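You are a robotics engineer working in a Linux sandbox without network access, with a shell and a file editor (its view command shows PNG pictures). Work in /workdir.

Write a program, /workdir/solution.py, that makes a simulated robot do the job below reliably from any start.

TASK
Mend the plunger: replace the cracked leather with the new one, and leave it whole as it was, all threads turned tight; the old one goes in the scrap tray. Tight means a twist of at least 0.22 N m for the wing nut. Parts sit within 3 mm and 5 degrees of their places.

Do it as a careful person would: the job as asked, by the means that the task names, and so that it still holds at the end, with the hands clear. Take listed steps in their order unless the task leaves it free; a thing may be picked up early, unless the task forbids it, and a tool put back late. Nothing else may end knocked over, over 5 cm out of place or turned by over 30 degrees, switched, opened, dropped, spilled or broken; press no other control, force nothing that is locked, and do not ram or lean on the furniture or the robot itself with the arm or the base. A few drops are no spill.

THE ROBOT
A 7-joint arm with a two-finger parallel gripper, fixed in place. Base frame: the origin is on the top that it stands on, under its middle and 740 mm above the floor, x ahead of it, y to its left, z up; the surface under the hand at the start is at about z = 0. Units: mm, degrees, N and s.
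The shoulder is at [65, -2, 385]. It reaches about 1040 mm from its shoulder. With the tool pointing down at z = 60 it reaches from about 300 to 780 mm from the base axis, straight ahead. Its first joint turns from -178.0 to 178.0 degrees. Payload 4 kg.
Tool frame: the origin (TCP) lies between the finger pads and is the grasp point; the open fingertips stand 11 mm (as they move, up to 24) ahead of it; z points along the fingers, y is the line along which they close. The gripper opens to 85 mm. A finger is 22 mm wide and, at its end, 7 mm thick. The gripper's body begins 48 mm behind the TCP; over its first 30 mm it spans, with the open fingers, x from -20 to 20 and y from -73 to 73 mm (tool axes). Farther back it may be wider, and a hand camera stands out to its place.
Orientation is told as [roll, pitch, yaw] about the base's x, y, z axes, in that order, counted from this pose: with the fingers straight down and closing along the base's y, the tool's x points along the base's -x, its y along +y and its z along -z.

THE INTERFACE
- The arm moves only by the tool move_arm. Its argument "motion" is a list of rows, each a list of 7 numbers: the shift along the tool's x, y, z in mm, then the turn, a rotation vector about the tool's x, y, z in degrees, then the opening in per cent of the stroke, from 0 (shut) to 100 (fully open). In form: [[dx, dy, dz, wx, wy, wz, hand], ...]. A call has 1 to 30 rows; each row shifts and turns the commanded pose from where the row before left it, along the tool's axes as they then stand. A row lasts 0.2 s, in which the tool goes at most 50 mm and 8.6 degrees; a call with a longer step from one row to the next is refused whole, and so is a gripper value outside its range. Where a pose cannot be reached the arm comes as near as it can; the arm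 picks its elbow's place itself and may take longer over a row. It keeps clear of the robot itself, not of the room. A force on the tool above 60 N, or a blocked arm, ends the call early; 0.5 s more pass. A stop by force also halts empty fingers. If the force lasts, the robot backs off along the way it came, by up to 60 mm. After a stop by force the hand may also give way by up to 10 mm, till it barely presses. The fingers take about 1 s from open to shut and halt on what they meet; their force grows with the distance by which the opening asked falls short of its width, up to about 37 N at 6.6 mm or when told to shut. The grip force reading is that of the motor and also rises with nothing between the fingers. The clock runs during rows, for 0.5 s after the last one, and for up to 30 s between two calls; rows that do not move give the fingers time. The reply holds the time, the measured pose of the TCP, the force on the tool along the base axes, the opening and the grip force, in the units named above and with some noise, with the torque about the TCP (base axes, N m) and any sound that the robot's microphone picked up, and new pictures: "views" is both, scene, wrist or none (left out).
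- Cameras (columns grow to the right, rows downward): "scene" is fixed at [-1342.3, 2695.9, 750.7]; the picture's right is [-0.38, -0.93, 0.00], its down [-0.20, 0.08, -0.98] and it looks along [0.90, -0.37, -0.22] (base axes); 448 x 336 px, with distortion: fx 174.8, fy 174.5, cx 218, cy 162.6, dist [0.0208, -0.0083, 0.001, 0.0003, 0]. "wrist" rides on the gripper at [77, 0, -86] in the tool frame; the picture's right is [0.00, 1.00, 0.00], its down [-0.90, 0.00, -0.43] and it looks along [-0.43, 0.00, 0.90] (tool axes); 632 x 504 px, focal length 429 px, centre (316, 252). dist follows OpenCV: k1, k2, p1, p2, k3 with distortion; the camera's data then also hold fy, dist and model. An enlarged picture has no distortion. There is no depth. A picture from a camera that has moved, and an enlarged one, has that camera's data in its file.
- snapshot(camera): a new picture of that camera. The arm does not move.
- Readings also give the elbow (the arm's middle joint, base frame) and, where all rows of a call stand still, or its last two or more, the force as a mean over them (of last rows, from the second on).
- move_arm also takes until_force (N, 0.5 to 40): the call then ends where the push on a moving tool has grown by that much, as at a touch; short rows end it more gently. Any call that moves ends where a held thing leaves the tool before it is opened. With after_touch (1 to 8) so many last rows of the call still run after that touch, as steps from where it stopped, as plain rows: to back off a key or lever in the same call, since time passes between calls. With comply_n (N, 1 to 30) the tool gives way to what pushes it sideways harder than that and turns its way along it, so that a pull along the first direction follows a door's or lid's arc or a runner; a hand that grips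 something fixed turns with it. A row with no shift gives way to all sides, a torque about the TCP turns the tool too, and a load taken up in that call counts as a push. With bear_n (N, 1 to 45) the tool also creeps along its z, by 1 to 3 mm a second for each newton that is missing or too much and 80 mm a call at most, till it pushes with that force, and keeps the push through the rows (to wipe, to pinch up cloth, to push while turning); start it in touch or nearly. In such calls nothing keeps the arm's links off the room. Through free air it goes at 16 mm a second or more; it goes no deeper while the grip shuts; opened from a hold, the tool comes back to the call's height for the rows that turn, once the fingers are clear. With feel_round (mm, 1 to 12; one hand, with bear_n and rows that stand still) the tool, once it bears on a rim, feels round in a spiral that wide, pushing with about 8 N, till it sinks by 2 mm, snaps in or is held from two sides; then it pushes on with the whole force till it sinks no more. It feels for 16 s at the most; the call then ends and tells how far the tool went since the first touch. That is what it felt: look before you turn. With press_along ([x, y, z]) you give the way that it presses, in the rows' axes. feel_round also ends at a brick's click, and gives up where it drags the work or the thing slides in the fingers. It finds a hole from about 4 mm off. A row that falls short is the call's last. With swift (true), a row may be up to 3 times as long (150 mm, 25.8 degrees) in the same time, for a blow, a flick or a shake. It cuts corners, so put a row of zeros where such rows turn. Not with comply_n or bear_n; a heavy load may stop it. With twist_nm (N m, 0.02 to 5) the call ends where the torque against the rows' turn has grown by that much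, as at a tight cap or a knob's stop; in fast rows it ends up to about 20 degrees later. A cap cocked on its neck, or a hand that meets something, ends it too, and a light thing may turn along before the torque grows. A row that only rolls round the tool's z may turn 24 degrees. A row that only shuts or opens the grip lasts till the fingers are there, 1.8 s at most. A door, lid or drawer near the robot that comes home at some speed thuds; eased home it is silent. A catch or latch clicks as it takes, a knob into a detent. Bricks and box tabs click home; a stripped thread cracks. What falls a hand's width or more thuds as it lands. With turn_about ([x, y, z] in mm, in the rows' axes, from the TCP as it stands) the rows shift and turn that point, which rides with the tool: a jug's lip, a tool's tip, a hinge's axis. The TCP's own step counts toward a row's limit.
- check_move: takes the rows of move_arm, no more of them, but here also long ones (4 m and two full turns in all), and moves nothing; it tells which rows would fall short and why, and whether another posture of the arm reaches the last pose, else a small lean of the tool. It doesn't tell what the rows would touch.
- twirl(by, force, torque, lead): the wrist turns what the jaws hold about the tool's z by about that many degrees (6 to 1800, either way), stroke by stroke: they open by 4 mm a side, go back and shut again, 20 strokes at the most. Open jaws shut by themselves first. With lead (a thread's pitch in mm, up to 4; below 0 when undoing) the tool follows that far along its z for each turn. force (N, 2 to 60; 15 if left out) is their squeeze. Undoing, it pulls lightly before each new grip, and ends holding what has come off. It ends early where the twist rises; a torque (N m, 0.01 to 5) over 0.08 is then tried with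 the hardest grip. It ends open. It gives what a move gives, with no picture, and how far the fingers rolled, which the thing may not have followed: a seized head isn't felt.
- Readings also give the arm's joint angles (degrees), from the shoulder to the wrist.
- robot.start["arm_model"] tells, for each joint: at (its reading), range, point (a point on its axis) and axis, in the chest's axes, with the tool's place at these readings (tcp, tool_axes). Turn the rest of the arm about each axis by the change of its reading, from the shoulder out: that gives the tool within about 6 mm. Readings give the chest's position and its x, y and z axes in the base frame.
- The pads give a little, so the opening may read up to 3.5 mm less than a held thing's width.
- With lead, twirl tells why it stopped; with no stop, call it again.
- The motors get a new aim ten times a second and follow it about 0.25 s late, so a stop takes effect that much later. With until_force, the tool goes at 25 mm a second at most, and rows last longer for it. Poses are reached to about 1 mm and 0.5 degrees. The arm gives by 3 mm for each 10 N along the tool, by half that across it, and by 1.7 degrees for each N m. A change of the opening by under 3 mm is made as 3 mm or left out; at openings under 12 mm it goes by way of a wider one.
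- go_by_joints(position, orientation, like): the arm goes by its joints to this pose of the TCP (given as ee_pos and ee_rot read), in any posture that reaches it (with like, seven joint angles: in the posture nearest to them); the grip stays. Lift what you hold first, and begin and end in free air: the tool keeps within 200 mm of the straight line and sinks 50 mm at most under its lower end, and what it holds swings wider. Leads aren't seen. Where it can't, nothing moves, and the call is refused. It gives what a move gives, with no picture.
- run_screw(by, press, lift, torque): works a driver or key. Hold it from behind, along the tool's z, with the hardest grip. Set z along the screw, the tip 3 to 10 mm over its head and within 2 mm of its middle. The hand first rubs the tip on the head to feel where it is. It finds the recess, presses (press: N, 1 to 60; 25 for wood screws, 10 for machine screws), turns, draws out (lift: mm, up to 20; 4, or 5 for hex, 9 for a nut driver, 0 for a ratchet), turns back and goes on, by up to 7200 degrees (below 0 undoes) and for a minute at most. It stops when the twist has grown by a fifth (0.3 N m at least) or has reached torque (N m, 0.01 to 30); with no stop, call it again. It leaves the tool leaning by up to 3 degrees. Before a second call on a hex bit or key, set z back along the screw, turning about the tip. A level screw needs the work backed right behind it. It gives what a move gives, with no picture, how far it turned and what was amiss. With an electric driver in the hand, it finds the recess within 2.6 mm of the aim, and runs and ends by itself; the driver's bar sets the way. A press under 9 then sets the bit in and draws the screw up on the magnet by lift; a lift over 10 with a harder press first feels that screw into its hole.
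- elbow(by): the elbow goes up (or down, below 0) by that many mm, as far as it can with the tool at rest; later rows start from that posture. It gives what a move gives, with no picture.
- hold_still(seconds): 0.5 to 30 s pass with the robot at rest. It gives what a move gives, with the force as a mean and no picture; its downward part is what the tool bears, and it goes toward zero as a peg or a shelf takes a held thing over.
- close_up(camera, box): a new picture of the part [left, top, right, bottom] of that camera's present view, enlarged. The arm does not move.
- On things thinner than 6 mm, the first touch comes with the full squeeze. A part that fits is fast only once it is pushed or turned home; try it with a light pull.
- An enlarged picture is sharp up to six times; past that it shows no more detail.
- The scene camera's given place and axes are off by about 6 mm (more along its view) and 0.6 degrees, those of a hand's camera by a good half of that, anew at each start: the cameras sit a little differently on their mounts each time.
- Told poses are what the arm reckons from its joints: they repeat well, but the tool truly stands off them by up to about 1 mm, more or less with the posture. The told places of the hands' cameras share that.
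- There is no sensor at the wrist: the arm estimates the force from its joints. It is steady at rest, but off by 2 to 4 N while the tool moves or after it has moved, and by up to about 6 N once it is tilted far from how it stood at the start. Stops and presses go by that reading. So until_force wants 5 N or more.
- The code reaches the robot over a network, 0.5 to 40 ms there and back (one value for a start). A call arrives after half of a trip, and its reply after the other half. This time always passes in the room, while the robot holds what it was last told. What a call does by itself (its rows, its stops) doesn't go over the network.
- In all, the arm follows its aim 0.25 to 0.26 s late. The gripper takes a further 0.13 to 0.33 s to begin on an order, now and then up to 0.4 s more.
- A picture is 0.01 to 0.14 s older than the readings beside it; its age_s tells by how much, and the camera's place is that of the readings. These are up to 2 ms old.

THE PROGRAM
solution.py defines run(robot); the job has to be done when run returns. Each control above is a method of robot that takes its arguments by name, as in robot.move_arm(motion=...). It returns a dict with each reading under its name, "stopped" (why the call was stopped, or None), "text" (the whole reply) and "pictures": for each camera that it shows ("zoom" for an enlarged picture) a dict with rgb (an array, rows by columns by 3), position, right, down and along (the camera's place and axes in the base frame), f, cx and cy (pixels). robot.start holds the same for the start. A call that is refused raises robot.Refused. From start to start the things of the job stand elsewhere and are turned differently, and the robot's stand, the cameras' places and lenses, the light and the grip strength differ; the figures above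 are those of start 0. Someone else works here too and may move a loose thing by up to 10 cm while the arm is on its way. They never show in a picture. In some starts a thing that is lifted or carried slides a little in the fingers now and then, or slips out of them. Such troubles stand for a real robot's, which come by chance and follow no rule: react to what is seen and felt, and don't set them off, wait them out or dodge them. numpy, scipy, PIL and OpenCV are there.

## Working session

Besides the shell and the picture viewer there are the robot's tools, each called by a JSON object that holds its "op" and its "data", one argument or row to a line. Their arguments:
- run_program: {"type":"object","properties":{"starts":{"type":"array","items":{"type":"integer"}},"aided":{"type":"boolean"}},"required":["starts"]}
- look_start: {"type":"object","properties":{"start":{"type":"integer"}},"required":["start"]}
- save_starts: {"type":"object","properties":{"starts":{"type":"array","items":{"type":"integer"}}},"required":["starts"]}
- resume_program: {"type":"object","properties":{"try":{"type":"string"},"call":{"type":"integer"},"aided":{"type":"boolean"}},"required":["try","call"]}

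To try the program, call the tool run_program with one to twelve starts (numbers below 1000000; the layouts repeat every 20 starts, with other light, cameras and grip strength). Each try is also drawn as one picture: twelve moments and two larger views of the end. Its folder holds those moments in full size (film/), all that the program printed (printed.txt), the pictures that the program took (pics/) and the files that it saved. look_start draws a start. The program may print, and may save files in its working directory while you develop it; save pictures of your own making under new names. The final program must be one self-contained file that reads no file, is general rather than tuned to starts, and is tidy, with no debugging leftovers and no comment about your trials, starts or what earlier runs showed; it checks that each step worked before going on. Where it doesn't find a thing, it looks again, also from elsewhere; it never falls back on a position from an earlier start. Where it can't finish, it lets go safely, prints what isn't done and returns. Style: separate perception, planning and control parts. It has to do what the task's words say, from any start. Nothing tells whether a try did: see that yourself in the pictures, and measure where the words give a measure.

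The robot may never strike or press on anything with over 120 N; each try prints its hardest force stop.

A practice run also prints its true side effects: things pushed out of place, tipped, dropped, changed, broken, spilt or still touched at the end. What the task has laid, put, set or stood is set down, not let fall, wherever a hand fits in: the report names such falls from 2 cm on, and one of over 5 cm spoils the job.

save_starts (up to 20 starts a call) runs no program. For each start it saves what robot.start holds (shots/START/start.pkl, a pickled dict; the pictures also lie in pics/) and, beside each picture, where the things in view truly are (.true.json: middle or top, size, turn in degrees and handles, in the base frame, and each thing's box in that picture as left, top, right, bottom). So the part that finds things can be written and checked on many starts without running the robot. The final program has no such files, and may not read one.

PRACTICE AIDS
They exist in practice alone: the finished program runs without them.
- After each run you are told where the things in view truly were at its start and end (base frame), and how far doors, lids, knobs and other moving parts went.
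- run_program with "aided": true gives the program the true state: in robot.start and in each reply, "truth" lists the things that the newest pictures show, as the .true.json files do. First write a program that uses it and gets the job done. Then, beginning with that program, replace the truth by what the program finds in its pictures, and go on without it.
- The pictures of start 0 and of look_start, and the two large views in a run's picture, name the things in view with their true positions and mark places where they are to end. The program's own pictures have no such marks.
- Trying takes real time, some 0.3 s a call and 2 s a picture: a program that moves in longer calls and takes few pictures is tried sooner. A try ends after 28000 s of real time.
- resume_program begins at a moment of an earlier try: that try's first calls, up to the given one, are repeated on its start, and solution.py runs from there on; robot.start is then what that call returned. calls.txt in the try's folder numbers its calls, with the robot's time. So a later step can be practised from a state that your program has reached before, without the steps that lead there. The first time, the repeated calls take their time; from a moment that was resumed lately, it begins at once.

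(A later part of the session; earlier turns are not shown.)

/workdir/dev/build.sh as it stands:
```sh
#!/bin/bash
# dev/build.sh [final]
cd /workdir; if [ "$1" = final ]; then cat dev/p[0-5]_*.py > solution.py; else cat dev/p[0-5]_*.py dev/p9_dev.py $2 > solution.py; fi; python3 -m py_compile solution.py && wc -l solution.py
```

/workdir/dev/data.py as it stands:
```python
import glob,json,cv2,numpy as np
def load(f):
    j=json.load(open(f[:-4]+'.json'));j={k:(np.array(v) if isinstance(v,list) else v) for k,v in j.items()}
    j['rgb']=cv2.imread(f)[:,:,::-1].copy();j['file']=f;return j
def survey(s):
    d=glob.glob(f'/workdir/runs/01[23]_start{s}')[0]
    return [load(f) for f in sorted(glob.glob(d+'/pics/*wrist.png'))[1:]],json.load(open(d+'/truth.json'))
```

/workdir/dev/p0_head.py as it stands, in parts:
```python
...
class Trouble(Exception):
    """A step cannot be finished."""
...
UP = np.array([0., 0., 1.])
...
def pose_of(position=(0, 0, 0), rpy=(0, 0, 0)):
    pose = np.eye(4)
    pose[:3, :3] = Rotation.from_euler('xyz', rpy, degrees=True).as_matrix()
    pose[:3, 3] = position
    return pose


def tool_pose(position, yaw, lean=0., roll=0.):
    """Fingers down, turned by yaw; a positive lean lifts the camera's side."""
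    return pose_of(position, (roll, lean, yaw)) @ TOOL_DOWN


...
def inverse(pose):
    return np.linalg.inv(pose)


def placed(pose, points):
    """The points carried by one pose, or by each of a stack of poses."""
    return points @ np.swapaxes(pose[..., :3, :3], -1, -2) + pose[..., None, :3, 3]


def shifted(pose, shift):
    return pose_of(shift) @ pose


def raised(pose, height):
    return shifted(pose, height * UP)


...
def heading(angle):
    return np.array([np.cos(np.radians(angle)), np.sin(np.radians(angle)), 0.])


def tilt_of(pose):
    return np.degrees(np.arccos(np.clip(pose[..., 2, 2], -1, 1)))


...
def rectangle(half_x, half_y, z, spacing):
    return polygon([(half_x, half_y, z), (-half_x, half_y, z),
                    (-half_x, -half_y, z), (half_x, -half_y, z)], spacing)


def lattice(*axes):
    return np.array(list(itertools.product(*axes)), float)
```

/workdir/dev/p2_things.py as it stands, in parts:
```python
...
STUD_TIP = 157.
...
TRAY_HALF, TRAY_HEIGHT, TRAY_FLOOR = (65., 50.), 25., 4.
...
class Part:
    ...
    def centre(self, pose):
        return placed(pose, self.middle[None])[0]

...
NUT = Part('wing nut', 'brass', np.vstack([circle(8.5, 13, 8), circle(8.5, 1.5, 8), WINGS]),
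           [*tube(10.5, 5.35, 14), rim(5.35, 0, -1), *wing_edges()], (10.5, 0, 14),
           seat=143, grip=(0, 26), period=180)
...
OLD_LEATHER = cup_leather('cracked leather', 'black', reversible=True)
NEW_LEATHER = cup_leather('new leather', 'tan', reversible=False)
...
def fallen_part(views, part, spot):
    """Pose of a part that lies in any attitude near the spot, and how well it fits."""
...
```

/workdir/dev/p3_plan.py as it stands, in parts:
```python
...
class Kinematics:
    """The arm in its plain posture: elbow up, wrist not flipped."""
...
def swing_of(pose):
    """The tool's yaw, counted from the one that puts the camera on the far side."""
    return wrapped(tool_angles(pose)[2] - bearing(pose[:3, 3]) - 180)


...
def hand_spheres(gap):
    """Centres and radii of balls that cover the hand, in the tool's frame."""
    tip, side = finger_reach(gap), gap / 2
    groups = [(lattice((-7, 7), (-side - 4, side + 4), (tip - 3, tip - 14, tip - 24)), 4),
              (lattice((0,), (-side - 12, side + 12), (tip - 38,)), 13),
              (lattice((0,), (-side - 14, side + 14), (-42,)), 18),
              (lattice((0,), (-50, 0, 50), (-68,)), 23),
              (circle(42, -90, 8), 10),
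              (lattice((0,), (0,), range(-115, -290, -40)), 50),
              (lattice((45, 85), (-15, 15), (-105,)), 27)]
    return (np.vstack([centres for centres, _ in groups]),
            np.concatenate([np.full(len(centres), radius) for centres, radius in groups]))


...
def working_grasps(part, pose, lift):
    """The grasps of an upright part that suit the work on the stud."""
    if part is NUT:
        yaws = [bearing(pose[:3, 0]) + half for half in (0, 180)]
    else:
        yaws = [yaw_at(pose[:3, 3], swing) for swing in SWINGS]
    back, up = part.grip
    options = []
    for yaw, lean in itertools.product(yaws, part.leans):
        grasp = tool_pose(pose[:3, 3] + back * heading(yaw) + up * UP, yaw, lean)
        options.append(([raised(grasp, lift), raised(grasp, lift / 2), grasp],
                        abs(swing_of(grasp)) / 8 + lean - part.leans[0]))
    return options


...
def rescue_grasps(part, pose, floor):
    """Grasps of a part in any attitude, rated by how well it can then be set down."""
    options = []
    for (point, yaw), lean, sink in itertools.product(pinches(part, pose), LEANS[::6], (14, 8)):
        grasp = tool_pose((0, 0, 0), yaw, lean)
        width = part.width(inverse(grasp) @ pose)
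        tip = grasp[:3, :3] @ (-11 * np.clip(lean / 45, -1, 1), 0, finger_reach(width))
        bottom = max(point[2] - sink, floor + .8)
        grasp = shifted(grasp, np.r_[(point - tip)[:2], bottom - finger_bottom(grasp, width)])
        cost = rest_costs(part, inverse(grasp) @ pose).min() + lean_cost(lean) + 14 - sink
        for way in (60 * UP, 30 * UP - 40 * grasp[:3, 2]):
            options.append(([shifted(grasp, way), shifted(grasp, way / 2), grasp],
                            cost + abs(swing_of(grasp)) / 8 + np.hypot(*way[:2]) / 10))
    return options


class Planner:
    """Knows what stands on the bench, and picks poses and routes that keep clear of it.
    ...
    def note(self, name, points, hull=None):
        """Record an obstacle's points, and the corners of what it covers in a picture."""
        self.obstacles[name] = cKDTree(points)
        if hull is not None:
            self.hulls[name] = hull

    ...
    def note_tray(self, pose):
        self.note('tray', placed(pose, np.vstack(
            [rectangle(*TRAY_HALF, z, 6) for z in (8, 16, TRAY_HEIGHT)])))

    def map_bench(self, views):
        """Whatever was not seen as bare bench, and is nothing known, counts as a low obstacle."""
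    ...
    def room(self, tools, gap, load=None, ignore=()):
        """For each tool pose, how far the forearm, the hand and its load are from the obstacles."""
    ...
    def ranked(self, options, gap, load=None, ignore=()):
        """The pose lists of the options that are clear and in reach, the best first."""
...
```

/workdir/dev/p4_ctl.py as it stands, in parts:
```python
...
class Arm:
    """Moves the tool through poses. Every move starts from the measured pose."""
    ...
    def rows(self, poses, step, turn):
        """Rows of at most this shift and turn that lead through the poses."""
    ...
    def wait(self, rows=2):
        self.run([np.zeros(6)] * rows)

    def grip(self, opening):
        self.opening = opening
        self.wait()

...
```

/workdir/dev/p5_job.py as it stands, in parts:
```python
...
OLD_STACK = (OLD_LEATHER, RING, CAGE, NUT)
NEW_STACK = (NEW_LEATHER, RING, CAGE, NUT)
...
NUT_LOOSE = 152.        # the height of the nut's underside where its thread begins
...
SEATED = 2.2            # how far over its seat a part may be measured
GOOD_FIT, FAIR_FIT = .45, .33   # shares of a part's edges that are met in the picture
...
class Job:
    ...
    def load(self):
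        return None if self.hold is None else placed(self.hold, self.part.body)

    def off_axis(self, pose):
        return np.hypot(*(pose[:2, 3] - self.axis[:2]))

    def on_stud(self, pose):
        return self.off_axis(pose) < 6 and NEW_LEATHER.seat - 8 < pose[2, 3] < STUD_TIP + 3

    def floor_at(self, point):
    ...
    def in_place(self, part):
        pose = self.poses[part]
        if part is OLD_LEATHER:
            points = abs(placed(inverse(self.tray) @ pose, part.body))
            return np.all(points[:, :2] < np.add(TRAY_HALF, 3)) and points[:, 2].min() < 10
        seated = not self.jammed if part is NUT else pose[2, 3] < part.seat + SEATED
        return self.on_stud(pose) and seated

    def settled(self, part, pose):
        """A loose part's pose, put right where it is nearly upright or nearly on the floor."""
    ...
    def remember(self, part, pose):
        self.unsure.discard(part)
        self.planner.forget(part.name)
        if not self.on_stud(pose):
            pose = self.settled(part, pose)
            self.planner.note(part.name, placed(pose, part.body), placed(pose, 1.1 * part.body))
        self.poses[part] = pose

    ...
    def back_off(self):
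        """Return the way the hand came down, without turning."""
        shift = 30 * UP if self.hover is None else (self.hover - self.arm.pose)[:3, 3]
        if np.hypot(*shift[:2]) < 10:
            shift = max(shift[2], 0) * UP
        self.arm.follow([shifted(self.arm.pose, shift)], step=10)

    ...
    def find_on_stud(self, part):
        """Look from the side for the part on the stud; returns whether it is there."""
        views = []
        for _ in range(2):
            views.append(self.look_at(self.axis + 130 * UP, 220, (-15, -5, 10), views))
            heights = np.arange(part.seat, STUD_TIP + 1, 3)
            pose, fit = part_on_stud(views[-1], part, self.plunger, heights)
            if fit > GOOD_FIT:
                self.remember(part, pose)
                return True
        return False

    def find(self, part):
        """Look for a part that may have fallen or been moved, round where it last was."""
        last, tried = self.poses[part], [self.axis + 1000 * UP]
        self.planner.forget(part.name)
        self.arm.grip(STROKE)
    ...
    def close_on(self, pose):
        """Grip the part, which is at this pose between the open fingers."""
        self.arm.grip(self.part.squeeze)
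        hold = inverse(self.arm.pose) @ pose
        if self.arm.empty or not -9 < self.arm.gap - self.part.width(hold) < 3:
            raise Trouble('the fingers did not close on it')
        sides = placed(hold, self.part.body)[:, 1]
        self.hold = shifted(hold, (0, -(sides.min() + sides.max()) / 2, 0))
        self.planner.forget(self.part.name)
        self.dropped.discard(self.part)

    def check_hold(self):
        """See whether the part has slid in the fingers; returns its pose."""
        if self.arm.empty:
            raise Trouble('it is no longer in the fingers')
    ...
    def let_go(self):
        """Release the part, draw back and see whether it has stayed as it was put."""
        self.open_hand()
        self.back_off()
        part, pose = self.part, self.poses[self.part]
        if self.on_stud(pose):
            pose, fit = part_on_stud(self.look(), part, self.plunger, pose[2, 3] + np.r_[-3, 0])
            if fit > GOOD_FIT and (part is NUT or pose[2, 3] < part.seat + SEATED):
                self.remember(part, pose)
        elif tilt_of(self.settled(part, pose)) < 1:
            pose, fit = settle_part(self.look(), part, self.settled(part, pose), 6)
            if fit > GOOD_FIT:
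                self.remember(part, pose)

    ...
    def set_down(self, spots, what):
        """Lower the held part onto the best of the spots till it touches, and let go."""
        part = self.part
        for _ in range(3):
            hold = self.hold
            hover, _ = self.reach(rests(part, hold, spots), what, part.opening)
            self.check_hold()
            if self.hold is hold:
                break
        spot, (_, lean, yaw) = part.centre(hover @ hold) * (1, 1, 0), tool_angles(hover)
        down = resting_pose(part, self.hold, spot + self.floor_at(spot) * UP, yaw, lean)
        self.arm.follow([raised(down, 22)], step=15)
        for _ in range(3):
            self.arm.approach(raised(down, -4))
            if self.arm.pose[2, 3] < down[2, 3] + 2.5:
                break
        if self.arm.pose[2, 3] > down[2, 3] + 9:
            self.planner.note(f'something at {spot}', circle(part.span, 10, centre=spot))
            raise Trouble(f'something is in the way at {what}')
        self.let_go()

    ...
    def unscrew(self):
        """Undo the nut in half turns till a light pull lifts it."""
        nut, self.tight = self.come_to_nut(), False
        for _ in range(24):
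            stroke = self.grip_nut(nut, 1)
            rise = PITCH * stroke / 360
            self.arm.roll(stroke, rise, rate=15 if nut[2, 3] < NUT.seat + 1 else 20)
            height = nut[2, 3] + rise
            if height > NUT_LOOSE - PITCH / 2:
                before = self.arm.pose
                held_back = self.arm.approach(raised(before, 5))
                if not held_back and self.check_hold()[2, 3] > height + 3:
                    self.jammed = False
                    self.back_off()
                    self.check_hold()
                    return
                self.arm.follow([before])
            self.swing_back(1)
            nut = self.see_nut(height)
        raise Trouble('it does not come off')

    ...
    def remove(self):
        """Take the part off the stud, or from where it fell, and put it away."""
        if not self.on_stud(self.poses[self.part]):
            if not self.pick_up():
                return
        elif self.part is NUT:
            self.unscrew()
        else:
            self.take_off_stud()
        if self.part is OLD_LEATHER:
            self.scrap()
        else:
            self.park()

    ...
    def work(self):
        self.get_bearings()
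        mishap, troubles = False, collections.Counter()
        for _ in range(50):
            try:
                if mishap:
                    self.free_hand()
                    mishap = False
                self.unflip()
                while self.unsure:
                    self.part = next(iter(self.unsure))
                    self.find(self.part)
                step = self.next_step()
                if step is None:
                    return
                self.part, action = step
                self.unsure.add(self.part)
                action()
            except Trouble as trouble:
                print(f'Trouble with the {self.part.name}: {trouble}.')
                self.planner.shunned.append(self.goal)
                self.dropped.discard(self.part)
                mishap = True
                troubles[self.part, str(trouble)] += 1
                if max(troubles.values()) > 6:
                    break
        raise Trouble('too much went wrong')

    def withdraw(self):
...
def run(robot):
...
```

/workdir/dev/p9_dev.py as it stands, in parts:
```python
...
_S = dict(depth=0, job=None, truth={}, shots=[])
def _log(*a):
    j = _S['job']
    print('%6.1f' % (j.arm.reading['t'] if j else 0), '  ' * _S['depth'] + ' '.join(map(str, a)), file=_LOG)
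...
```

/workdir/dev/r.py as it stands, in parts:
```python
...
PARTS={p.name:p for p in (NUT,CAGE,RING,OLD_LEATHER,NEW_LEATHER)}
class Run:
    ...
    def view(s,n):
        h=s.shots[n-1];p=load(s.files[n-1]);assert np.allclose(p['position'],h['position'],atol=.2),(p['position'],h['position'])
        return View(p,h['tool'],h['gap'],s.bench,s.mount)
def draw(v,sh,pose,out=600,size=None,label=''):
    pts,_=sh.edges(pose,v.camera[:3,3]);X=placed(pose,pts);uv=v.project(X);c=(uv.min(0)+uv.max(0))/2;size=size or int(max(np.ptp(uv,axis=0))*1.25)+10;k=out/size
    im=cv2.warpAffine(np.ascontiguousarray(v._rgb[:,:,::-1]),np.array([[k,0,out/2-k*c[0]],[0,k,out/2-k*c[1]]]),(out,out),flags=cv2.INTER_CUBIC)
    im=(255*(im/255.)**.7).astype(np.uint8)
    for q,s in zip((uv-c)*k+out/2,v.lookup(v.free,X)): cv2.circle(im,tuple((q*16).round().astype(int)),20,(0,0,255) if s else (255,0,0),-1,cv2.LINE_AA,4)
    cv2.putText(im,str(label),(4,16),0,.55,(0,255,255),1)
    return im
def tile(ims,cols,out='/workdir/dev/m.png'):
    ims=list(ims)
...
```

View /workdir/dev/m.png

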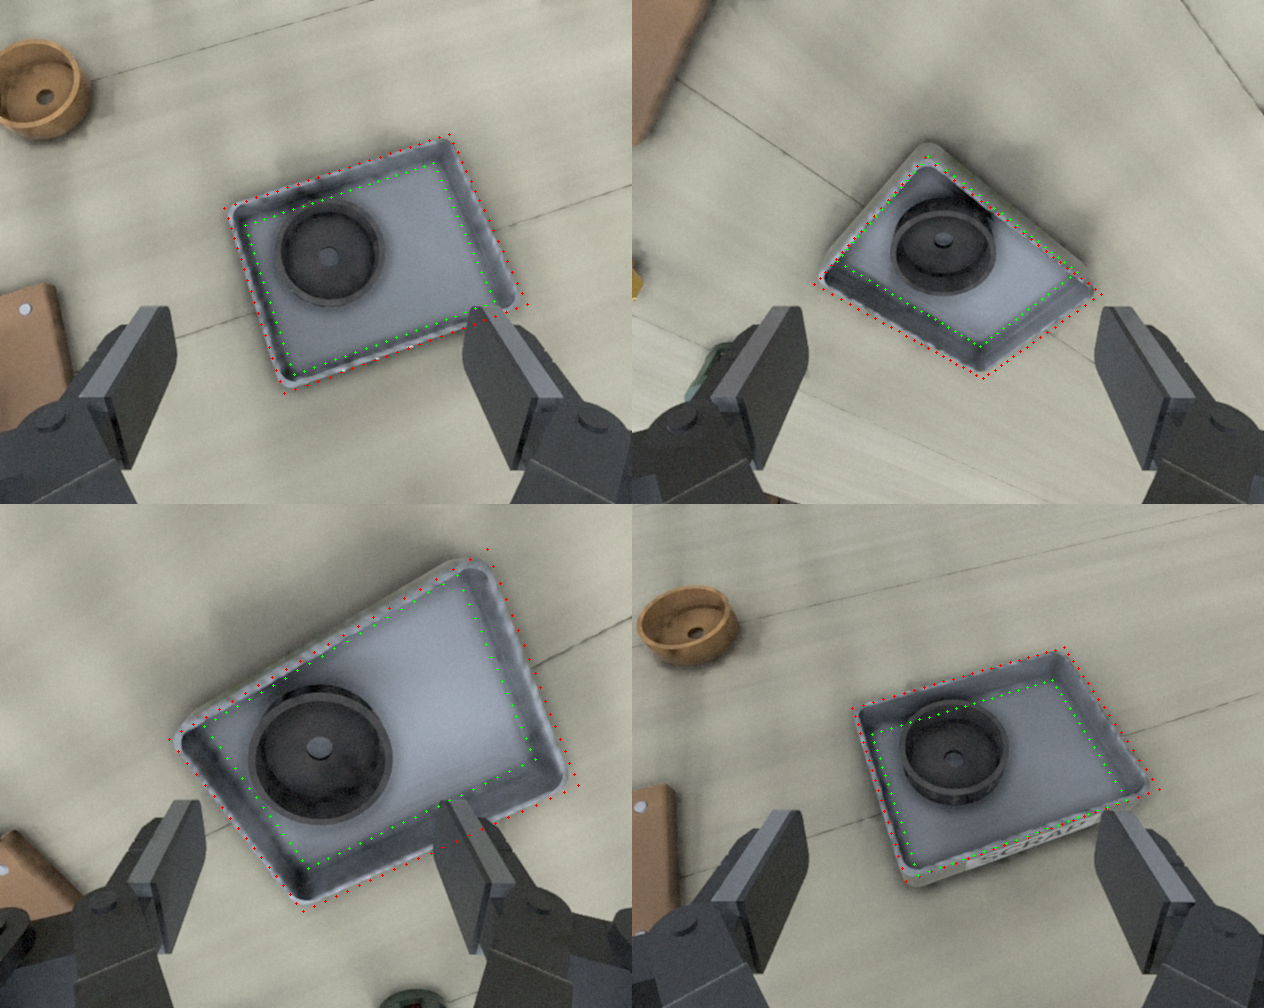

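```bash
cd /workdir; cat > dev/sub.py <<'E'
def sub(p,*pairs):
    s=open(p).read()
    for a,b in pairs:
        assert s.count(a)==1,(a,s.count(a))
        s=s.replace(a,b)
    open(p,'w').write(s)
E
python3 - <<'E'
import sys;sys.path.insert(0,'dev')
from sub import sub
sub('dev/p3_plan.py',
('''        self.note('tray', placed(pose, np.vstack(
            [rectangle(*TRAY_HALF, z, 6) for z in (8, 16, TRAY_HEIGHT)])))
''','''        self.note('tray', placed(pose, np.vstack(
            [rectangle(*np.subtract(TRAY_HALF, wall), z, 4)
             for wall in (0, 3) for z in (8, 14, 20, TRAY_HEIGHT)])))
'''),
('''        for way in (60 * UP, 30 * UP - 40 * grasp[:3, 2]):
            options.append(([shifted(grasp, way), shifted(grasp, way / 2), grasp],
                            cost + abs(swing_of(grasp)) / 8 + np.hypot(*way[:2]) / 10))
''','''        cost += abs(swing_of(grasp)) / 8
        for way, aside in itertools.product((60 * UP, 30 * UP - 40 * grasp[:3, 2]), (0, 3, -3)):
            end = shifted(grasp, aside * grasp[:3, 1])
            options.append(([shifted(end, way), shifted(end, way / 2), end],
                            cost + np.hypot(*way[:2]) / 10 + 4 * abs(aside)))
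'''))
sub('dev/p5_job.py',
('''                self.dropped.discard(self.part)
                mishap = True
                troubles[self.part, str(trouble)] += 1
                if max(troubles.values()) > 6:
''','''                mishap = True
                troubles[self.part, str(trouble)] += 1
                if troubles[self.part, str(trouble)] > 2:
                    self.dropped.discard(self.part)
                if max(troubles.values()) > 6:
'''))
E
cat > dev/y3.py <<'E'
import sys,time;sys.path.insert(0,'dev')
from r import *
st=pickle.load(open(sorted(glob.glob('/workdir/shots/*/start.pkl'))[0],'rb'))
P=Planner(Kinematics(st));T=pose_of((439,608,0),(0,0,45));P.note_tray(T)
for x in (0,10,20,26,32):
    row=[]
    for y in (0,6,10,14,17):
        pose=T@pose_of((-x,y,4));t=time.process_time()
        r=P.ranked(rescue_grasps(OLD_LEATHER,pose,4),OLD_LEATHER.opening)
        row.append('%4d room %.1f'%(len(r),P.room(np.array(r[0]),OLD_LEATHER.opening).min()) if r else '   none      ')
    print(x,row,'%.1fs'%(time.process_time()-t))
E
python3 dev/y3.py
```

```text
0 ['1224 room 17.0', ' 893 room 14.2', ' 641 room 14.2', ' 582 room 14.2', ' 551 room 14.3'] 0.4s
10 ['1278 room 10.4', ' 943 room 10.7', ' 700 room 8.6', ' 616 room 8.6', ' 586 room 8.6'] 0.4s
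20 [' 802 room 5.6', ' 478 room 6.6', ' 260 room 3.7', ' 223 room 3.6', ' 288 room 5.4'] 0.4s
26 [' 398 room 5.7', ' 136 room 2.3', '  20 room 1.9', '  40 room 2.6', ' 154 room 5.5'] 0.4s
32 [' 419 room 4.1', ' 256 room 5.4', ' 222 room 5.4', ' 258 room 5.4', ' 364 room 5.4'] 0.4s
```

```bash
cd /workdir; python3 - <<'E'
import sys;sys.path.insert(0,'dev')
from sub import sub
sub('dev/p3_plan.py',
('''    """Centres and radii of balls that cover the hand, in the tool's frame."""''',
 '''    """Centres and radii of balls that cover the hand and the way that its fingertips close."""'''),
('''              (lattice((0,), (-side - 12, side + 12), (tip - 38,)), 13),
''','''              (lattice((0,), np.linspace(-side, side, 13), (tip - 3,)), 4),
              (lattice((0,), (-side - 12, side + 12), (tip - 38,)), 13),
'''))
E
python3 dev/y3.py; dev/build.sh dev dev/x6.py
```

```text
0 ['1224 room 17.0', ' 893 room 14.2', ' 641 room 14.2', ' 538 room 14.2', ' 387 room 14.3'] 0.6s
10 ['1278 room 10.4', ' 943 room 10.7', ' 700 room 8.6', ' 574 room 8.6', ' 426 room 8.6'] 0.6s
20 [' 802 room 5.6', ' 478 room 6.6', ' 260 room 3.7', ' 181 room 3.6', ' 130 room 2.2'] 0.6s
26 [' 398 room 5.7', ' 136 room 2.3', '  20 room 1.9', '   none      ', '   none      '] 0.6s
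32 [' 199 room 4.1', '  36 room 2.4', '   none      ', '   none      ', '   none      '] 0.5s
1899 solution.py
```

{"op": "run_program", "data": {
  "starts": [72,61,63,70,76,79],
  "aided": true
}}

```text
start 72: the program ran to its end; ended at 1100 s after 922 calls; force stops 0; side effects: none; picture: runs/030_start72/film.png
truly, at the start (base frame, mm): new leather middle [217.0, 615.0, 10.0], turned -26.0 degrees; brass ring middle [269.0, 438.0, 93.0], turned 45.0 degrees; valve cage middle [269.0, 438.0, 125.0], turned 45.0 degrees; wing nut middle [269.0, 438.0, 155.0], turned 45.0 degrees; cracked leather middle [269.0, 438.0, 85.0], turned 45.0 degrees; scrap tin top [439.0, 608.0, 4.0], turned 45.0 degrees; leaflet middle [-48.0, 491.0, 133.0], turned 38.0 degrees; press block middle [269.0, 156.0, 11.0], turned 33.0 degrees
truly, at the end (base frame, mm): scrap tin top [436.0, 606.0, 4.0], turned 44.0 degrees; press block middle [269.0, 156.0, 11.0], turned 33.0 degrees
Trouble with the wing nut: it slipped out of the fingers.
DROP cracked leather [418. 600.  80.]
Trouble with the cracked leather: it slipped out of the fingers.
DROP brass ring [268. 438. 194.]
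Trouble with the brass ring: it slipped out of the fingers.
Trouble with the brass ring: it slipped out of the fingers.
Trouble with the brass ring: it slipped out of the fingers.
DROP valve cage [268. 439. 189.]
Trouble with the valve cage: it slipped out of the fingers.
Trouble with the valve cage: it is not to be found.
Trouble with the valve cage: it is not to be found.
Trouble with the valve cage: it is not to be found.
Trouble with the valve cage: it is not to be found.
Trouble with the valve cage: it is not to be found.
Trouble with the valve cage: it is not to be found.
Trouble with the valve cage: it is not to be found.
Giving up: too much went wrong.
Not done: the valve cage is not in its place; the wing nut is not in its place; the wing nut is not tightened.
END 1100.2

start 61: the program ran to its end; ended at 781 s after 550 calls; force stops 0; side effects: none; picture: runs/030_start61/film.png
truly, at the start (base frame, mm): new leather middle [509.0, 269.0, 10.0], turned 101.0 degrees; brass ring middle [339.0, 368.0, 93.0], turned 45.0 degrees; valve cage middle [339.0, 368.0, 125.0], turned 45.0 degrees; wing nut middle [339.0, 368.0, 155.0], turned 45.0 degrees; cracked leather middle [339.0, 368.0, 85.0], turned 45.0 degrees; scrap tin top [509.0, 537.0, 4.0], turned 45.0 degrees; leaflet middle [31.0, 479.0, 133.0], turned 65.0 degrees
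truly, at the end (base frame, mm): new leather middle [339.0, 368.0, 84.0], turned -49.0 degrees; brass ring middle [340.0, 368.0, 93.0], turned 45.0 degrees; valve cage middle [340.0, 368.0, 125.0], turned 40.0 degrees; wing nut middle [339.0, 368.0, 155.0], turned 17.0 degrees; cracked leather middle [512.0, 536.0, 14.0], turned 3.0 degrees; scrap tin top [510.0, 539.0, 4.0], turned 45.0 degrees; scrap tray middle [510.0, 539.0, 13.0], turned 45.0 degrees; leaflet middle [31.0, 479.0, 133.0], turned 65.0 degrees; press block middle [339.0, 85.0, 11.0], turned 33.0 degrees
DROP cracked leather [493. 547.  78.]
Trouble with the cracked leather: it slipped out of the fingers.
DROP new leather [340. 367. 192.]
Trouble with the new leather: it slipped out of the fingers.
DROP valve cage [340. 366. 194.]
Trouble with the valve cage: it slipped out of the fingers.
The plunger is mended.
END 780.7

start 63: the program ran to its end; ended at 985 s after 859 calls; force stops 0; side effects: none; picture: runs/030_start63/film.png
truly, at the start (base frame, mm): leaflet middle [472.0, 94.0, 133.0], turned -179.0 degrees
truly, at the end (base frame, mm): leaflet middle [472.0, 94.0, 133.0], turned -179.0 degrees
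DROP cracked leather [175. 377.  80.]
Trouble with the cracked leather: it slipped out of the fingers.
DROP new leather [401. 378. 197.]
Trouble with the new leather: it slipped out of the fingers.
DROP valve cage [401. 378. 186.]
Trouble with the valve cage: it slipped out of the fingers.
Trouble with the valve cage: it is not to be found.
Trouble with the valve cage: it is not to be found.
Trouble with the valve cage: it is not to be found.
Trouble with the valve cage: it is not to be found.
Trouble with the valve cage: it is not to be found.
Trouble with the valve cage: it is not to be found.
Trouble with the valve cage: it is not to be found.
Giving up: too much went wrong.
Not done: the valve cage is not in its place; the wing nut is not in its place; the wing nut is not tightened.
END 985.0

start 70: the program ran to its end; ended at 766 s after 564 calls; force stops 0; side effects: none; picture: runs/030_start70/film.png
truly, at the start (base frame, mm): new leather middle [489.0, -81.0, 10.0], turned -125.0 degrees; brass ring middle [550.0, 70.0, 93.0], turned 0.0 degrees; valve cage middle [550.0, 70.0, 125.0], turned 0.0 degrees; wing nut middle [550.0, 70.0, 155.0], turned 0.0 degrees; cracked leather middle [550.0, 70.0, 85.0], turned 0.0 degrees; scrap tin top [790.0, 70.0, 4.0], turned 0.0 degrees; press block middle [350.0, -130.0, 11.0], turned -12.0 degrees
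truly, at the end (base frame, mm): new leather middle [550.0, 70.0, 84.0], turned -124.0 degrees; brass ring middle [551.0, 70.0, 93.0], turned -68.0 degrees; valve cage middle [550.0, 71.0, 125.0], turned -15.0 degrees; wing nut middle [550.0, 70.0, 155.0], turned -14.0 degrees; scrap tin top [790.0, 70.0, 4.0], turned 0.0 degrees; scrap tray middle [790.0, 70.0, 13.0], turned 0.0 degrees; leaflet middle [363.0, 347.0, 133.0], turned -18.0 degrees; press block middle [350.0, -130.0, 11.0], turned -12.0 degrees
Trouble with the valve cage: it slipped out of the fingers.
DROP cracked leather [796.  54.  79.]
Trouble with the cracked leather: it slipped out of the fingers.
DROP brass ring [550.  69. 196.]
Trouble with the brass ring: it slipped out of the fingers.
DROP valve cage [549.  68. 197.]
Trouble with the valve cage: it slipped out of the fingers.
The plunger is mended.
END 766.4

start 76: the program ran to its end; ended at 877 s after 637 calls; force stops 0; side effects: none; picture: runs/030_start76/film.png
truly, at the start (base frame, mm): new leather middle [411.0, 437.0, 10.0], turned 127.0 degrees; brass ring middle [400.0, 280.0, 93.0], turned 180.0 degrees; valve cage middle [400.0, 280.0, 125.0], turned 180.0 degrees; wing nut middle [400.0, 280.0, 155.0], turned 180.0 degrees; cracked leather middle [400.0, 280.0, 85.0], turned 180.0 degrees; scrap tin top [160.0, 280.0, 4.0], turned 180.0 degrees; leaflet middle [471.0, -11.0, 133.0], turned 168.0 degrees
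truly, at the end (base frame, mm): new leather middle [400.0, 280.0, 84.0], turned 90.0 degrees; brass ring middle [400.0, 279.0, 93.0], turned -179.0 degrees; valve cage middle [400.0, 279.0, 125.0], turned 86.0 degrees; wing nut middle [400.0, 280.0, 155.0], turned -164.0 degrees; cracked leather middle [160.0, 281.0, 14.0], turned -154.0 degrees; scrap tin top [160.0, 280.0, 4.0], turned 180.0 degrees; leaflet middle [471.0, -11.0, 133.0], turned 168.0 degrees; scrap tray middle [160.0, 280.0, 13.0], turned 180.0 degrees; press block middle [600.0, 480.0, 11.0], turned 168.0 degrees
DROP cracked leather [154. 282.  80.]
Trouble with the cracked leather: it slipped out of the fingers.
DROP new leather [401. 279. 184.]
Trouble with the new leather: it slipped out of the fingers.
DROP brass ring [401. 280. 192.]
Trouble with the brass ring: it slipped out of the fingers.
Trouble with the valve cage: it has slid too far in the fingers.
Trouble with the valve cage: it slipped out of the fingers.
The plunger is mended.
END 877.0

start 79: the program ran to its end; ended at 837 s after 614 calls; force stops 0; side effects: none; picture: runs/030_start79/film.png
truly, at the start (base frame, mm): new leather middle [568.0, -65.0, 10.0], turned 106.0 degrees; brass ring middle [552.0, 85.0, 93.0], turned 45.0 degrees; valve cage middle [552.0, 85.0, 125.0], turned 45.0 degrees; wing nut middle [552.0, 85.0, 155.0], turned 45.0 degrees; cracked leather middle [552.0, 85.0, 85.0], turned 45.0 degrees; scrap tin top [721.0, 254.0, 4.0], turned 45.0 degrees; leaflet middle [318.0, 208.0, 133.0], turned 62.0 degrees
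truly, at the end (base frame, mm): new leather middle [551.0, 85.0, 84.0], turned 27.0 degrees; brass ring middle [552.0, 85.0, 93.0], turned 50.0 degrees; valve cage middle [551.0, 85.0, 125.0], turned 36.0 degrees; wing nut middle [552.0, 85.0, 155.0], turned -14.0 degrees; cracked leather middle [722.0, 254.0, 14.0], turned 15.0 degrees; scrap tin top [722.0, 255.0, 4.0], turned 45.0 degrees; leaflet middle [318.0, 208.0, 133.0], turned 62.0 degrees; scrap tray middle [722.0, 255.0, 13.0], turned 45.0 degrees
DROP cracked leather [702. 234.  79.]
Trouble with the cracked leather: it slipped out of the fingers.
Trouble with the new leather: it slipped out of the fingers.
DROP new leather [551.  85. 186.]
Trouble with the new leather: it slipped out of the fingers.
Trouble with the new leather: it slipped out of the fingers.
DROP valve cage [552.  85. 185.]
Trouble with the valve cage: it slipped out of the fingers.
The plunger is mended.
END 837.4
```

```bash
cd /workdir; for s in 72 63; do echo == $s; awk '/DROP valve/{f=1} f{print; n++} n>60{exit}' runs/030_start$s/log.txt | grep -v "reach\|travel" | cut -c1-200 | head -24; done
```

```text
== 72
 635.1       DROP valve cage
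 635.1       !! work_down Trouble('it slipped out of the fingers')
 635.1     !! slide_on Trouble('it slipped out of the fingers')
 635.1   !! add Trouble('it slipped out of the fingers')
 635.1 > free_hand 
 638.8   grip 57.20  -> None [268.0, 439.3, 219.4] [-0.7, 0.3, -121.0] F[0.3, 0.2, 0.4] Mz 0.09 gap 57.1/0 J[51, 37, -20, 94, 15, 51, -18]
 639.5 > find valve cage 
 641.0   grip 85.00  -> None [268.0, 439.3, 219.4] [-0.7, 0.3, -121.1] F[0.3, 0.3, 0.4] Mz 0.08 gap 85.1/0 J[51, 37, -20, 94, 15, 51, -18]
 641.0   > find_on_stud valve cage 
 642.0     = part_on_stud #93 valve cage (P([268.1  438.5  108.46] tilt 0.0 yaw 44), 0.20)  TRUE [270.0, 440.0] z0 119.0 yaw 49.0 tilt 17 0.1s
 645.4     = part_on_stud #94 valve cage (P([268.04 438.69 107.15] tilt 0.0 yaw 44), 0.00)  TRUE [270.0, 440.0] z0 119.0 yaw 49.0 tilt 17 0.1s
 647.5   = spots_of #95 valve cage []  TRUE [270.0, 440.0] z0 119.0 yaw 49.0 tilt 17 0.0s
 649.4   = spots_of #96 valve cage []  TRUE [270.0, 440.0] z0 119.0 yaw 49.0 tilt 17 0.0s
 651.6   = spots_of #97 valve cage []  TRUE [270.0, 440.0] z0 119.0 yaw 49.0 tilt 17 0.0s
 655.3   = spots_of #98 valve cage []  TRUE [270.0, 440.0] z0 119.0 yaw 49.0 tilt 17 0.0s
 657.6   = spots_of #99 valve cage []  TRUE [270.0, 440.0] z0 119.0 yaw 49.0 tilt 17 0.0s
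 659.8   = spots_of #100 valve cage []  TRUE [270.0, 440.0] z0 119.0 yaw 49.0 tilt 17 0.0s
 661.9   = spots_of #101 valve cage []  TRUE [270.0, 440.0] z0 119.0 yaw 49.0 tilt 17 0.0s
 666.5   = spots_of #102 valve cage []  TRUE [270.0, 440.0] z0 119.0 yaw 49.0 tilt 17 0.0s
 668.7   = spots_of #103 valve cage []   0.0s
 671.4   = spots_of #104 valve cage []   0.0s
 674.9   = spots_of #105 valve cage []   0.0s
 677.5   = spots_of #106 valve cage []   0.0s
 680.0   = spots_of #107 valve cage []   0.0s
== 63
 542.7       DROP valve cage
 542.7       !! work_down Trouble('it slipped out of the fingers')
 542.7     !! slide_on Trouble('it slipped out of the fingers')
 542.7   !! add Trouble('it slipped out of the fingers')
 542.7 > free_hand 
 546.2   grip 57.20  -> None [400.3, 377.3, 217.0] [-0.4, 0.0, -136.7] F[-0.4, -0.3, -1.8] Mz 0.1 gap 57.7/0 J[60, 39, 20, 90, -16, 54, 9]
 546.9 > find valve cage 
 548.4   grip 85.00  -> None [400.3, 377.3, 217.0] [-0.4, 0.0, -136.7] F[-0.4, -0.3, -1.7] Mz 0.1 gap 85.1/0 J[60, 39, 20, 90, -16, 54, 9]
 548.4   > find_on_stud valve cage 
 549.3     = part_on_stud #76 valve cage (P([401.54 378.18 119.81] tilt 0.0 yaw 180), 0.29)  TRUE [400.0, 380.0] z0 122.0 yaw 180.0 tilt 9 0.1s
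 552.7     = part_on_stud #77 valve cage (P([401.46 378.66 108.41] tilt 0.0 yaw 180), 0.00)  TRUE [400.0, 380.0] z0 122.0 yaw 180.0 tilt 9 0.1s
 556.7   = spots_of #78 valve cage []  TRUE [400.0, 380.0] z0 122.0 yaw 180.0 tilt 9 0.0s
 558.4   = spots_of #79 valve cage []  TRUE [400.0, 380.0] z0 122.0 yaw 180.0 tilt 9 0.0s
 560.6   = spots_of #80 valve cage []  TRUE [400.0, 380.0] z0 122.0 yaw 180.0 tilt 9 0.0s
 562.8   = spots_of #81 valve cage []  TRUE [400.0, 380.0] z0 122.0 yaw 180.0 tilt 9 0.0s
 565.2   = spots_of #82 valve cage []   0.0s
 567.4   = spots_of #83 valve cage []  TRUE [400.0, 380.0] z0 122.0 yaw 180.0 tilt 9 0.0s
 570.4   = spots_of #84 valve cage []  TRUE [400.0, 380.0] z0 122.0 yaw 180.0 tilt 9 0.0s
 573.3   = spots_of #85 valve cage []  TRUE [400.0, 380.0] z0 122.0 yaw 180.0 tilt 9 0.0s
 575.3   = spots_of #86 valve cage []   0.0s
 583.4   = spots_of #87 valve cage []   0.0s
 589.7   = spots_of #88 valve cage []   0.0s
 595.0   = spots_of #89 valve cage []   0.0s
 599.9   = spots_of #90 valve cage []   0.0s
```

```bash
cd /workdir; cat > dev/y4.py <<'E'
import sys,re;sys.path.insert(0,'dev')
from r import *
ims=[]
for d in sorted(glob.glob('/workdir/runs/02[2-9]_*')+glob.glob('/workdir/runs/03*')):
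    try:R=Run(d.split('/')[-1])
    except Exception: continue
    L=open(d+'/log.txt').read().split('> find_on_stud')[1:]
    seen=0
    for blk in L:
        blk=re.split(r'spots_of|> remember',blk)[0]
        ms=re.findall(r'part_on_stud #(\d+) (\w+ \w+) \(.*?\), ([\d.]+)\)(.*)',blk)
        if len(ms)<2: continue
        seen+=1
        if seen>3: continue
        part=PARTS[ms[0][1]];vs=[R.view(int(m[0])) for m in ms]
        p,f=fallen_part(vs,part,R.plunger[:3,3]+(part.seat+35)*UP)
        print(d[-11:],part.name,[m[2] for m in ms],ms[-1][3][:60],'->',None if p is None else ((p[:3,3]-R.plunger[:3,3]).round(1),round(tilt_of(p)),round(float(f),2)))
        if p is not None and f>.3 and len(ims)<8: ims+=[draw(v,part.shape,p,out=300,size=200) for v in vs]
tile(ims,4)
E
python3 dev/y4.py
```

```text
026_start45 new leather ['0.00', '0.00']   TRUE [351.0, 362.0] z0 -1.0 yaw -106.0 tilt 168 0.1s -> (array([-46.8,  44.7,  73.3]), 75, 0.0)
026_start45 brass ring ['0.00', '0.00']   TRUE [164.0, 131.0] z0 0.0 yaw 16.0 tilt 180 0.1s -> None
026_start51 cracked leather ['0.00', '0.00']   TRUE [680.0, 91.0] z0 0.0 yaw 5.0 tilt 180 0.1s -> (array([ 40.9, -36.3,  75.5]), 102, 0.0)
026_start59 valve cage ['0.00', '0.00']   TRUE [483.0, 217.0] z0 0.0 yaw 42.0 tilt 0 0.1s -> (array([ 2.5,  7.4, 86.7]), 14, 0.0)
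027_start43 new leather ['0.00', '0.00']   TRUE [275.0, 482.0] z0 0.0 yaw -156.0 tilt 0 0.1s -> None
027_start51 cracked leather ['0.00', '0.00']   TRUE [692.0, 94.0] z0 0.0 yaw 3.0 tilt 180 0.1s -> (array([ 42.6, -33.5,  60.1]), 103, 0.0)
027_start51 new leather ['0.00', '0.00']   TRUE [609.0, 77.0] z0 -3.0 yaw -35.0 tilt 164 0.1s -> (array([ 16. , -45.3,  69.8]), 63, 0.0)
027_start52 brass ring ['0.00', '0.00']   TRUE [77.0, 696.0] z0 -6.0 yaw 135.0 tilt 90 0.1s -> None
027_start55 new leather ['0.00', '0.00']   TRUE [558.0, 455.0] z0 0.0 yaw 166.0 tilt 180 0.1s -> (array([12. , 44.6, 96.2]), 102, 0.0)
030_start63 valve cage ['0.29', '0.00']   TRUE [400.0, 380.0] z0 122.0 yaw 180.0 tilt 9 0.1s -> (array([ -1. ,   2.9, 127.4]), 10, 0.71)
030_start63 valve cage ['0.31', '0.34']   TRUE [400.0, 380.0] z0 122.0 yaw 180.0 tilt 9 0.1s -> (array([ -0.1,   2.5, 127.2]), 9, 0.69)
030_start63 valve cage ['0.37', '0.37']   TRUE [400.0, 380.0] z0 122.0 yaw 180.0 tilt 9 0.1s -> (array([ -1.4,   2. , 126.5]), 9, 0.78)
030_start72 valve cage ['0.20', '0.00']   TRUE [270.0, 440.0] z0 119.0 yaw 49.0 tilt 17 0.1s -> (array([ -0.7,  -2.2, 127.6]), 17, 0.81)
030_start72 valve cage ['0.29', '0.30']   TRUE [270.0, 440.0] z0 119.0 yaw 49.0 tilt 17 0.1s -> (array([ -1.9,  -1.8, 127.1]), 16, 0.75)
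030_start72 valve cage ['0.27', '0.28']   TRUE [270.0, 440.0] z0 119.0 yaw 49.0 tilt 17 0.1s -> (array([ -1.3,  -1.8, 127.5]), 16, 0.75)
```

View /workdir/dev/m.png

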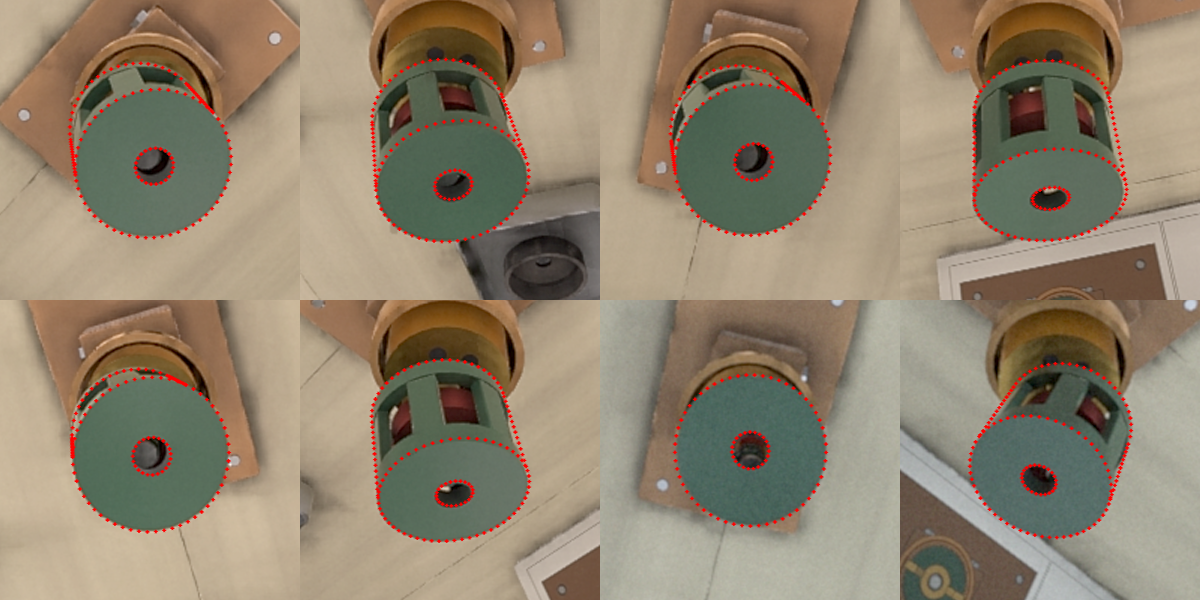

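```bash
cd /workdir; python3 - <<'E'
import sys;sys.path.insert(0,'dev')
from sub import sub
sub('dev/p3_plan.py',
('''    """The grasps of an upright part that suit the work on the stud."""''',
 '''    """The grasps of an upright or cocked part that suit the work on the stud."""'''),
('''    back, up = part.grip
    options = []
    for yaw, lean in itertools.product(yaws, part.leans):
        grasp = tool_pose(pose[:3, 3] + back * heading(yaw) + up * UP, yaw, lean)
        options.append(([raised(grasp, lift), raised(grasp, lift / 2), grasp],
                        abs(swing_of(grasp)) / 8 + lean - part.leans[0]))
''','''    (back, up), foot = part.grip, part.centre(pose) - part.middle
    options = []
    for yaw, lean in itertools.product(yaws, part.leans):
        grasp = tool_pose(foot + back * heading(yaw) + up * UP, yaw, lean)
        askew = abs(grasp[:3, 1] @ pose[:3, 2])
        options.append(([raised(grasp, lift), raised(grasp, lift / 2), grasp],
                        abs(swing_of(grasp)) / 8 + lean - part.leans[0] + 300 * askew))
'''))
sub('dev/p5_job.py',
('''        return self.off_axis(pose) < 6 and NEW_LEATHER.seat - 8 < pose[2, 3] < STUD_TIP + 3
''','''        return self.off_axis(pose) < 14 and NEW_LEATHER.seat - 8 < pose[2, 3] < STUD_TIP + 5

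    def is_down(self, part):
        """Whether the part sits square on the stud, at least as low as it will slide."""
        pose = self.poses[part]
        limit = NUT_LOOSE + 3 if part is NUT else part.seat + SEATED
        return self.on_stud(pose) and tilt_of(pose) < 5 and pose[2, 3] < limit
'''),
('''        pose = self.poses[part]
        if part is OLD_LEATHER:
            points = abs(placed(inverse(self.tray) @ pose, part.body))
''','''        if part is OLD_LEATHER:
            points = abs(placed(inverse(self.tray) @ self.poses[part], part.body))
'''),
('''        seated = not self.jammed if part is NUT else pose[2, 3] < part.seat + SEATED
        return self.on_stud(pose) and seated
''','''        return self.is_down(part) and not (part is NUT and self.jammed)
'''),
('''        """Look from the side for the part on the stud; returns whether it is there."""
''','''        """Look for the part on the stud, square or cocked; returns whether it is there."""
'''),
('''                self.remember(part, pose)
                return True
        return False
''','''                self.remember(part, pose)
                return True
        pose, fit = fallen_part(views, part, self.axis + 130 * UP)
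        if fit > GOOD_FIT and self.off_axis(pose) < 25:
            self.remember(part, self.settled(part, pose))
            return True
        return False
'''),
('''                    self.jammed = False
                    self.back_off()
''','''                    self.back_off()
'''),
('''        part = self.part
        rest = NUT_LOOSE if part is NUT else part.seat
''','''        part, self.jammed = self.part, False
        rest = NUT_LOOSE if part is NUT else part.seat
'''),
('''        elif self.part is NUT:
            self.unscrew()
''','''        elif self.part is NUT and self.is_down(NUT):
            self.unscrew()
'''))
E
cat > dev/x7.py <<'E'


# fault injection (practice only): drops on the stud, going on and coming off
_I = dict(todo=None)
def _todo(self):
    if _I['todo'] is None:
        r = self.robot.start
        _I['rng'] = rng = np.random.default_rng(int(abs(r['ee_pos'][0] * 10 + r['pictures']['wrist']['rgb'].sum())))
        _I['todo'] = {(p.name, 'on') for p in NEW_STACK if rng.random() < .7} | {(p.name, 'off') for p in OLD_STACK if rng.random() < .4}
    return _I['todo']
def _drop(self, way):
    j = _S['job']; _I['todo'].discard((j.part.name, way)); rng = _I['rng']
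    keep = self.opening; at = (self.pose @ j.hold)[:3, 3] - j.axis
    self.grip(72); self.wait(4)
    self.run(self.rows([raised(self.pose, 35)], 30, 8))
    self.grip(keep)
    print('DROP', j.part.name, way, at.round())
    _log('DROP', j.part.name)
    raise Trouble('it slipped out of the fingers')
_follow = Arm.follow
def _f(self, poses, step=35.):
    j = _S['job']
    if j.hold is not None and (j.part.name, 'off') in _todo(self) and step == 10 and j.off_axis(self.pose @ j.hold) < 3 and poses[-1][2, 3] > self.pose[2, 3] + 8:
        z = _I['rng'].uniform(158, 166)
        self.run(self.rows([raised(self.pose, z - (self.pose @ j.hold)[2, 3])], 10, 8))
        self.run(self.rows([shifted(self.pose, np.r_[_I['rng'].uniform(-3, 3, 2), 0])], 10, 8))
        _drop(self, 'off')
    return _follow(self, poses, step)
Arm.follow = _f
_approach = Arm.approach
def _a(self, pose):
    j = _S['job']
    if j.hold is not None and (j.part.name, 'on') in _todo(self) and j.off_axis(self.pose @ j.hold) < 3 and (self.pose @ j.hold)[2, 3] > 159 and pose[2, 3] < self.pose[2, 3] - 9:
        self.run(self.rows([shifted(self.pose, np.r_[_I['rng'].uniform(-2.5, 2.5, 2), -1])], 10, 8))
        _drop(self, 'on')
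    return _approach(self, pose)
Arm.approach = _a
E
dev/build.sh dev dev/x7.py
```

```text
1908 solution.py
```

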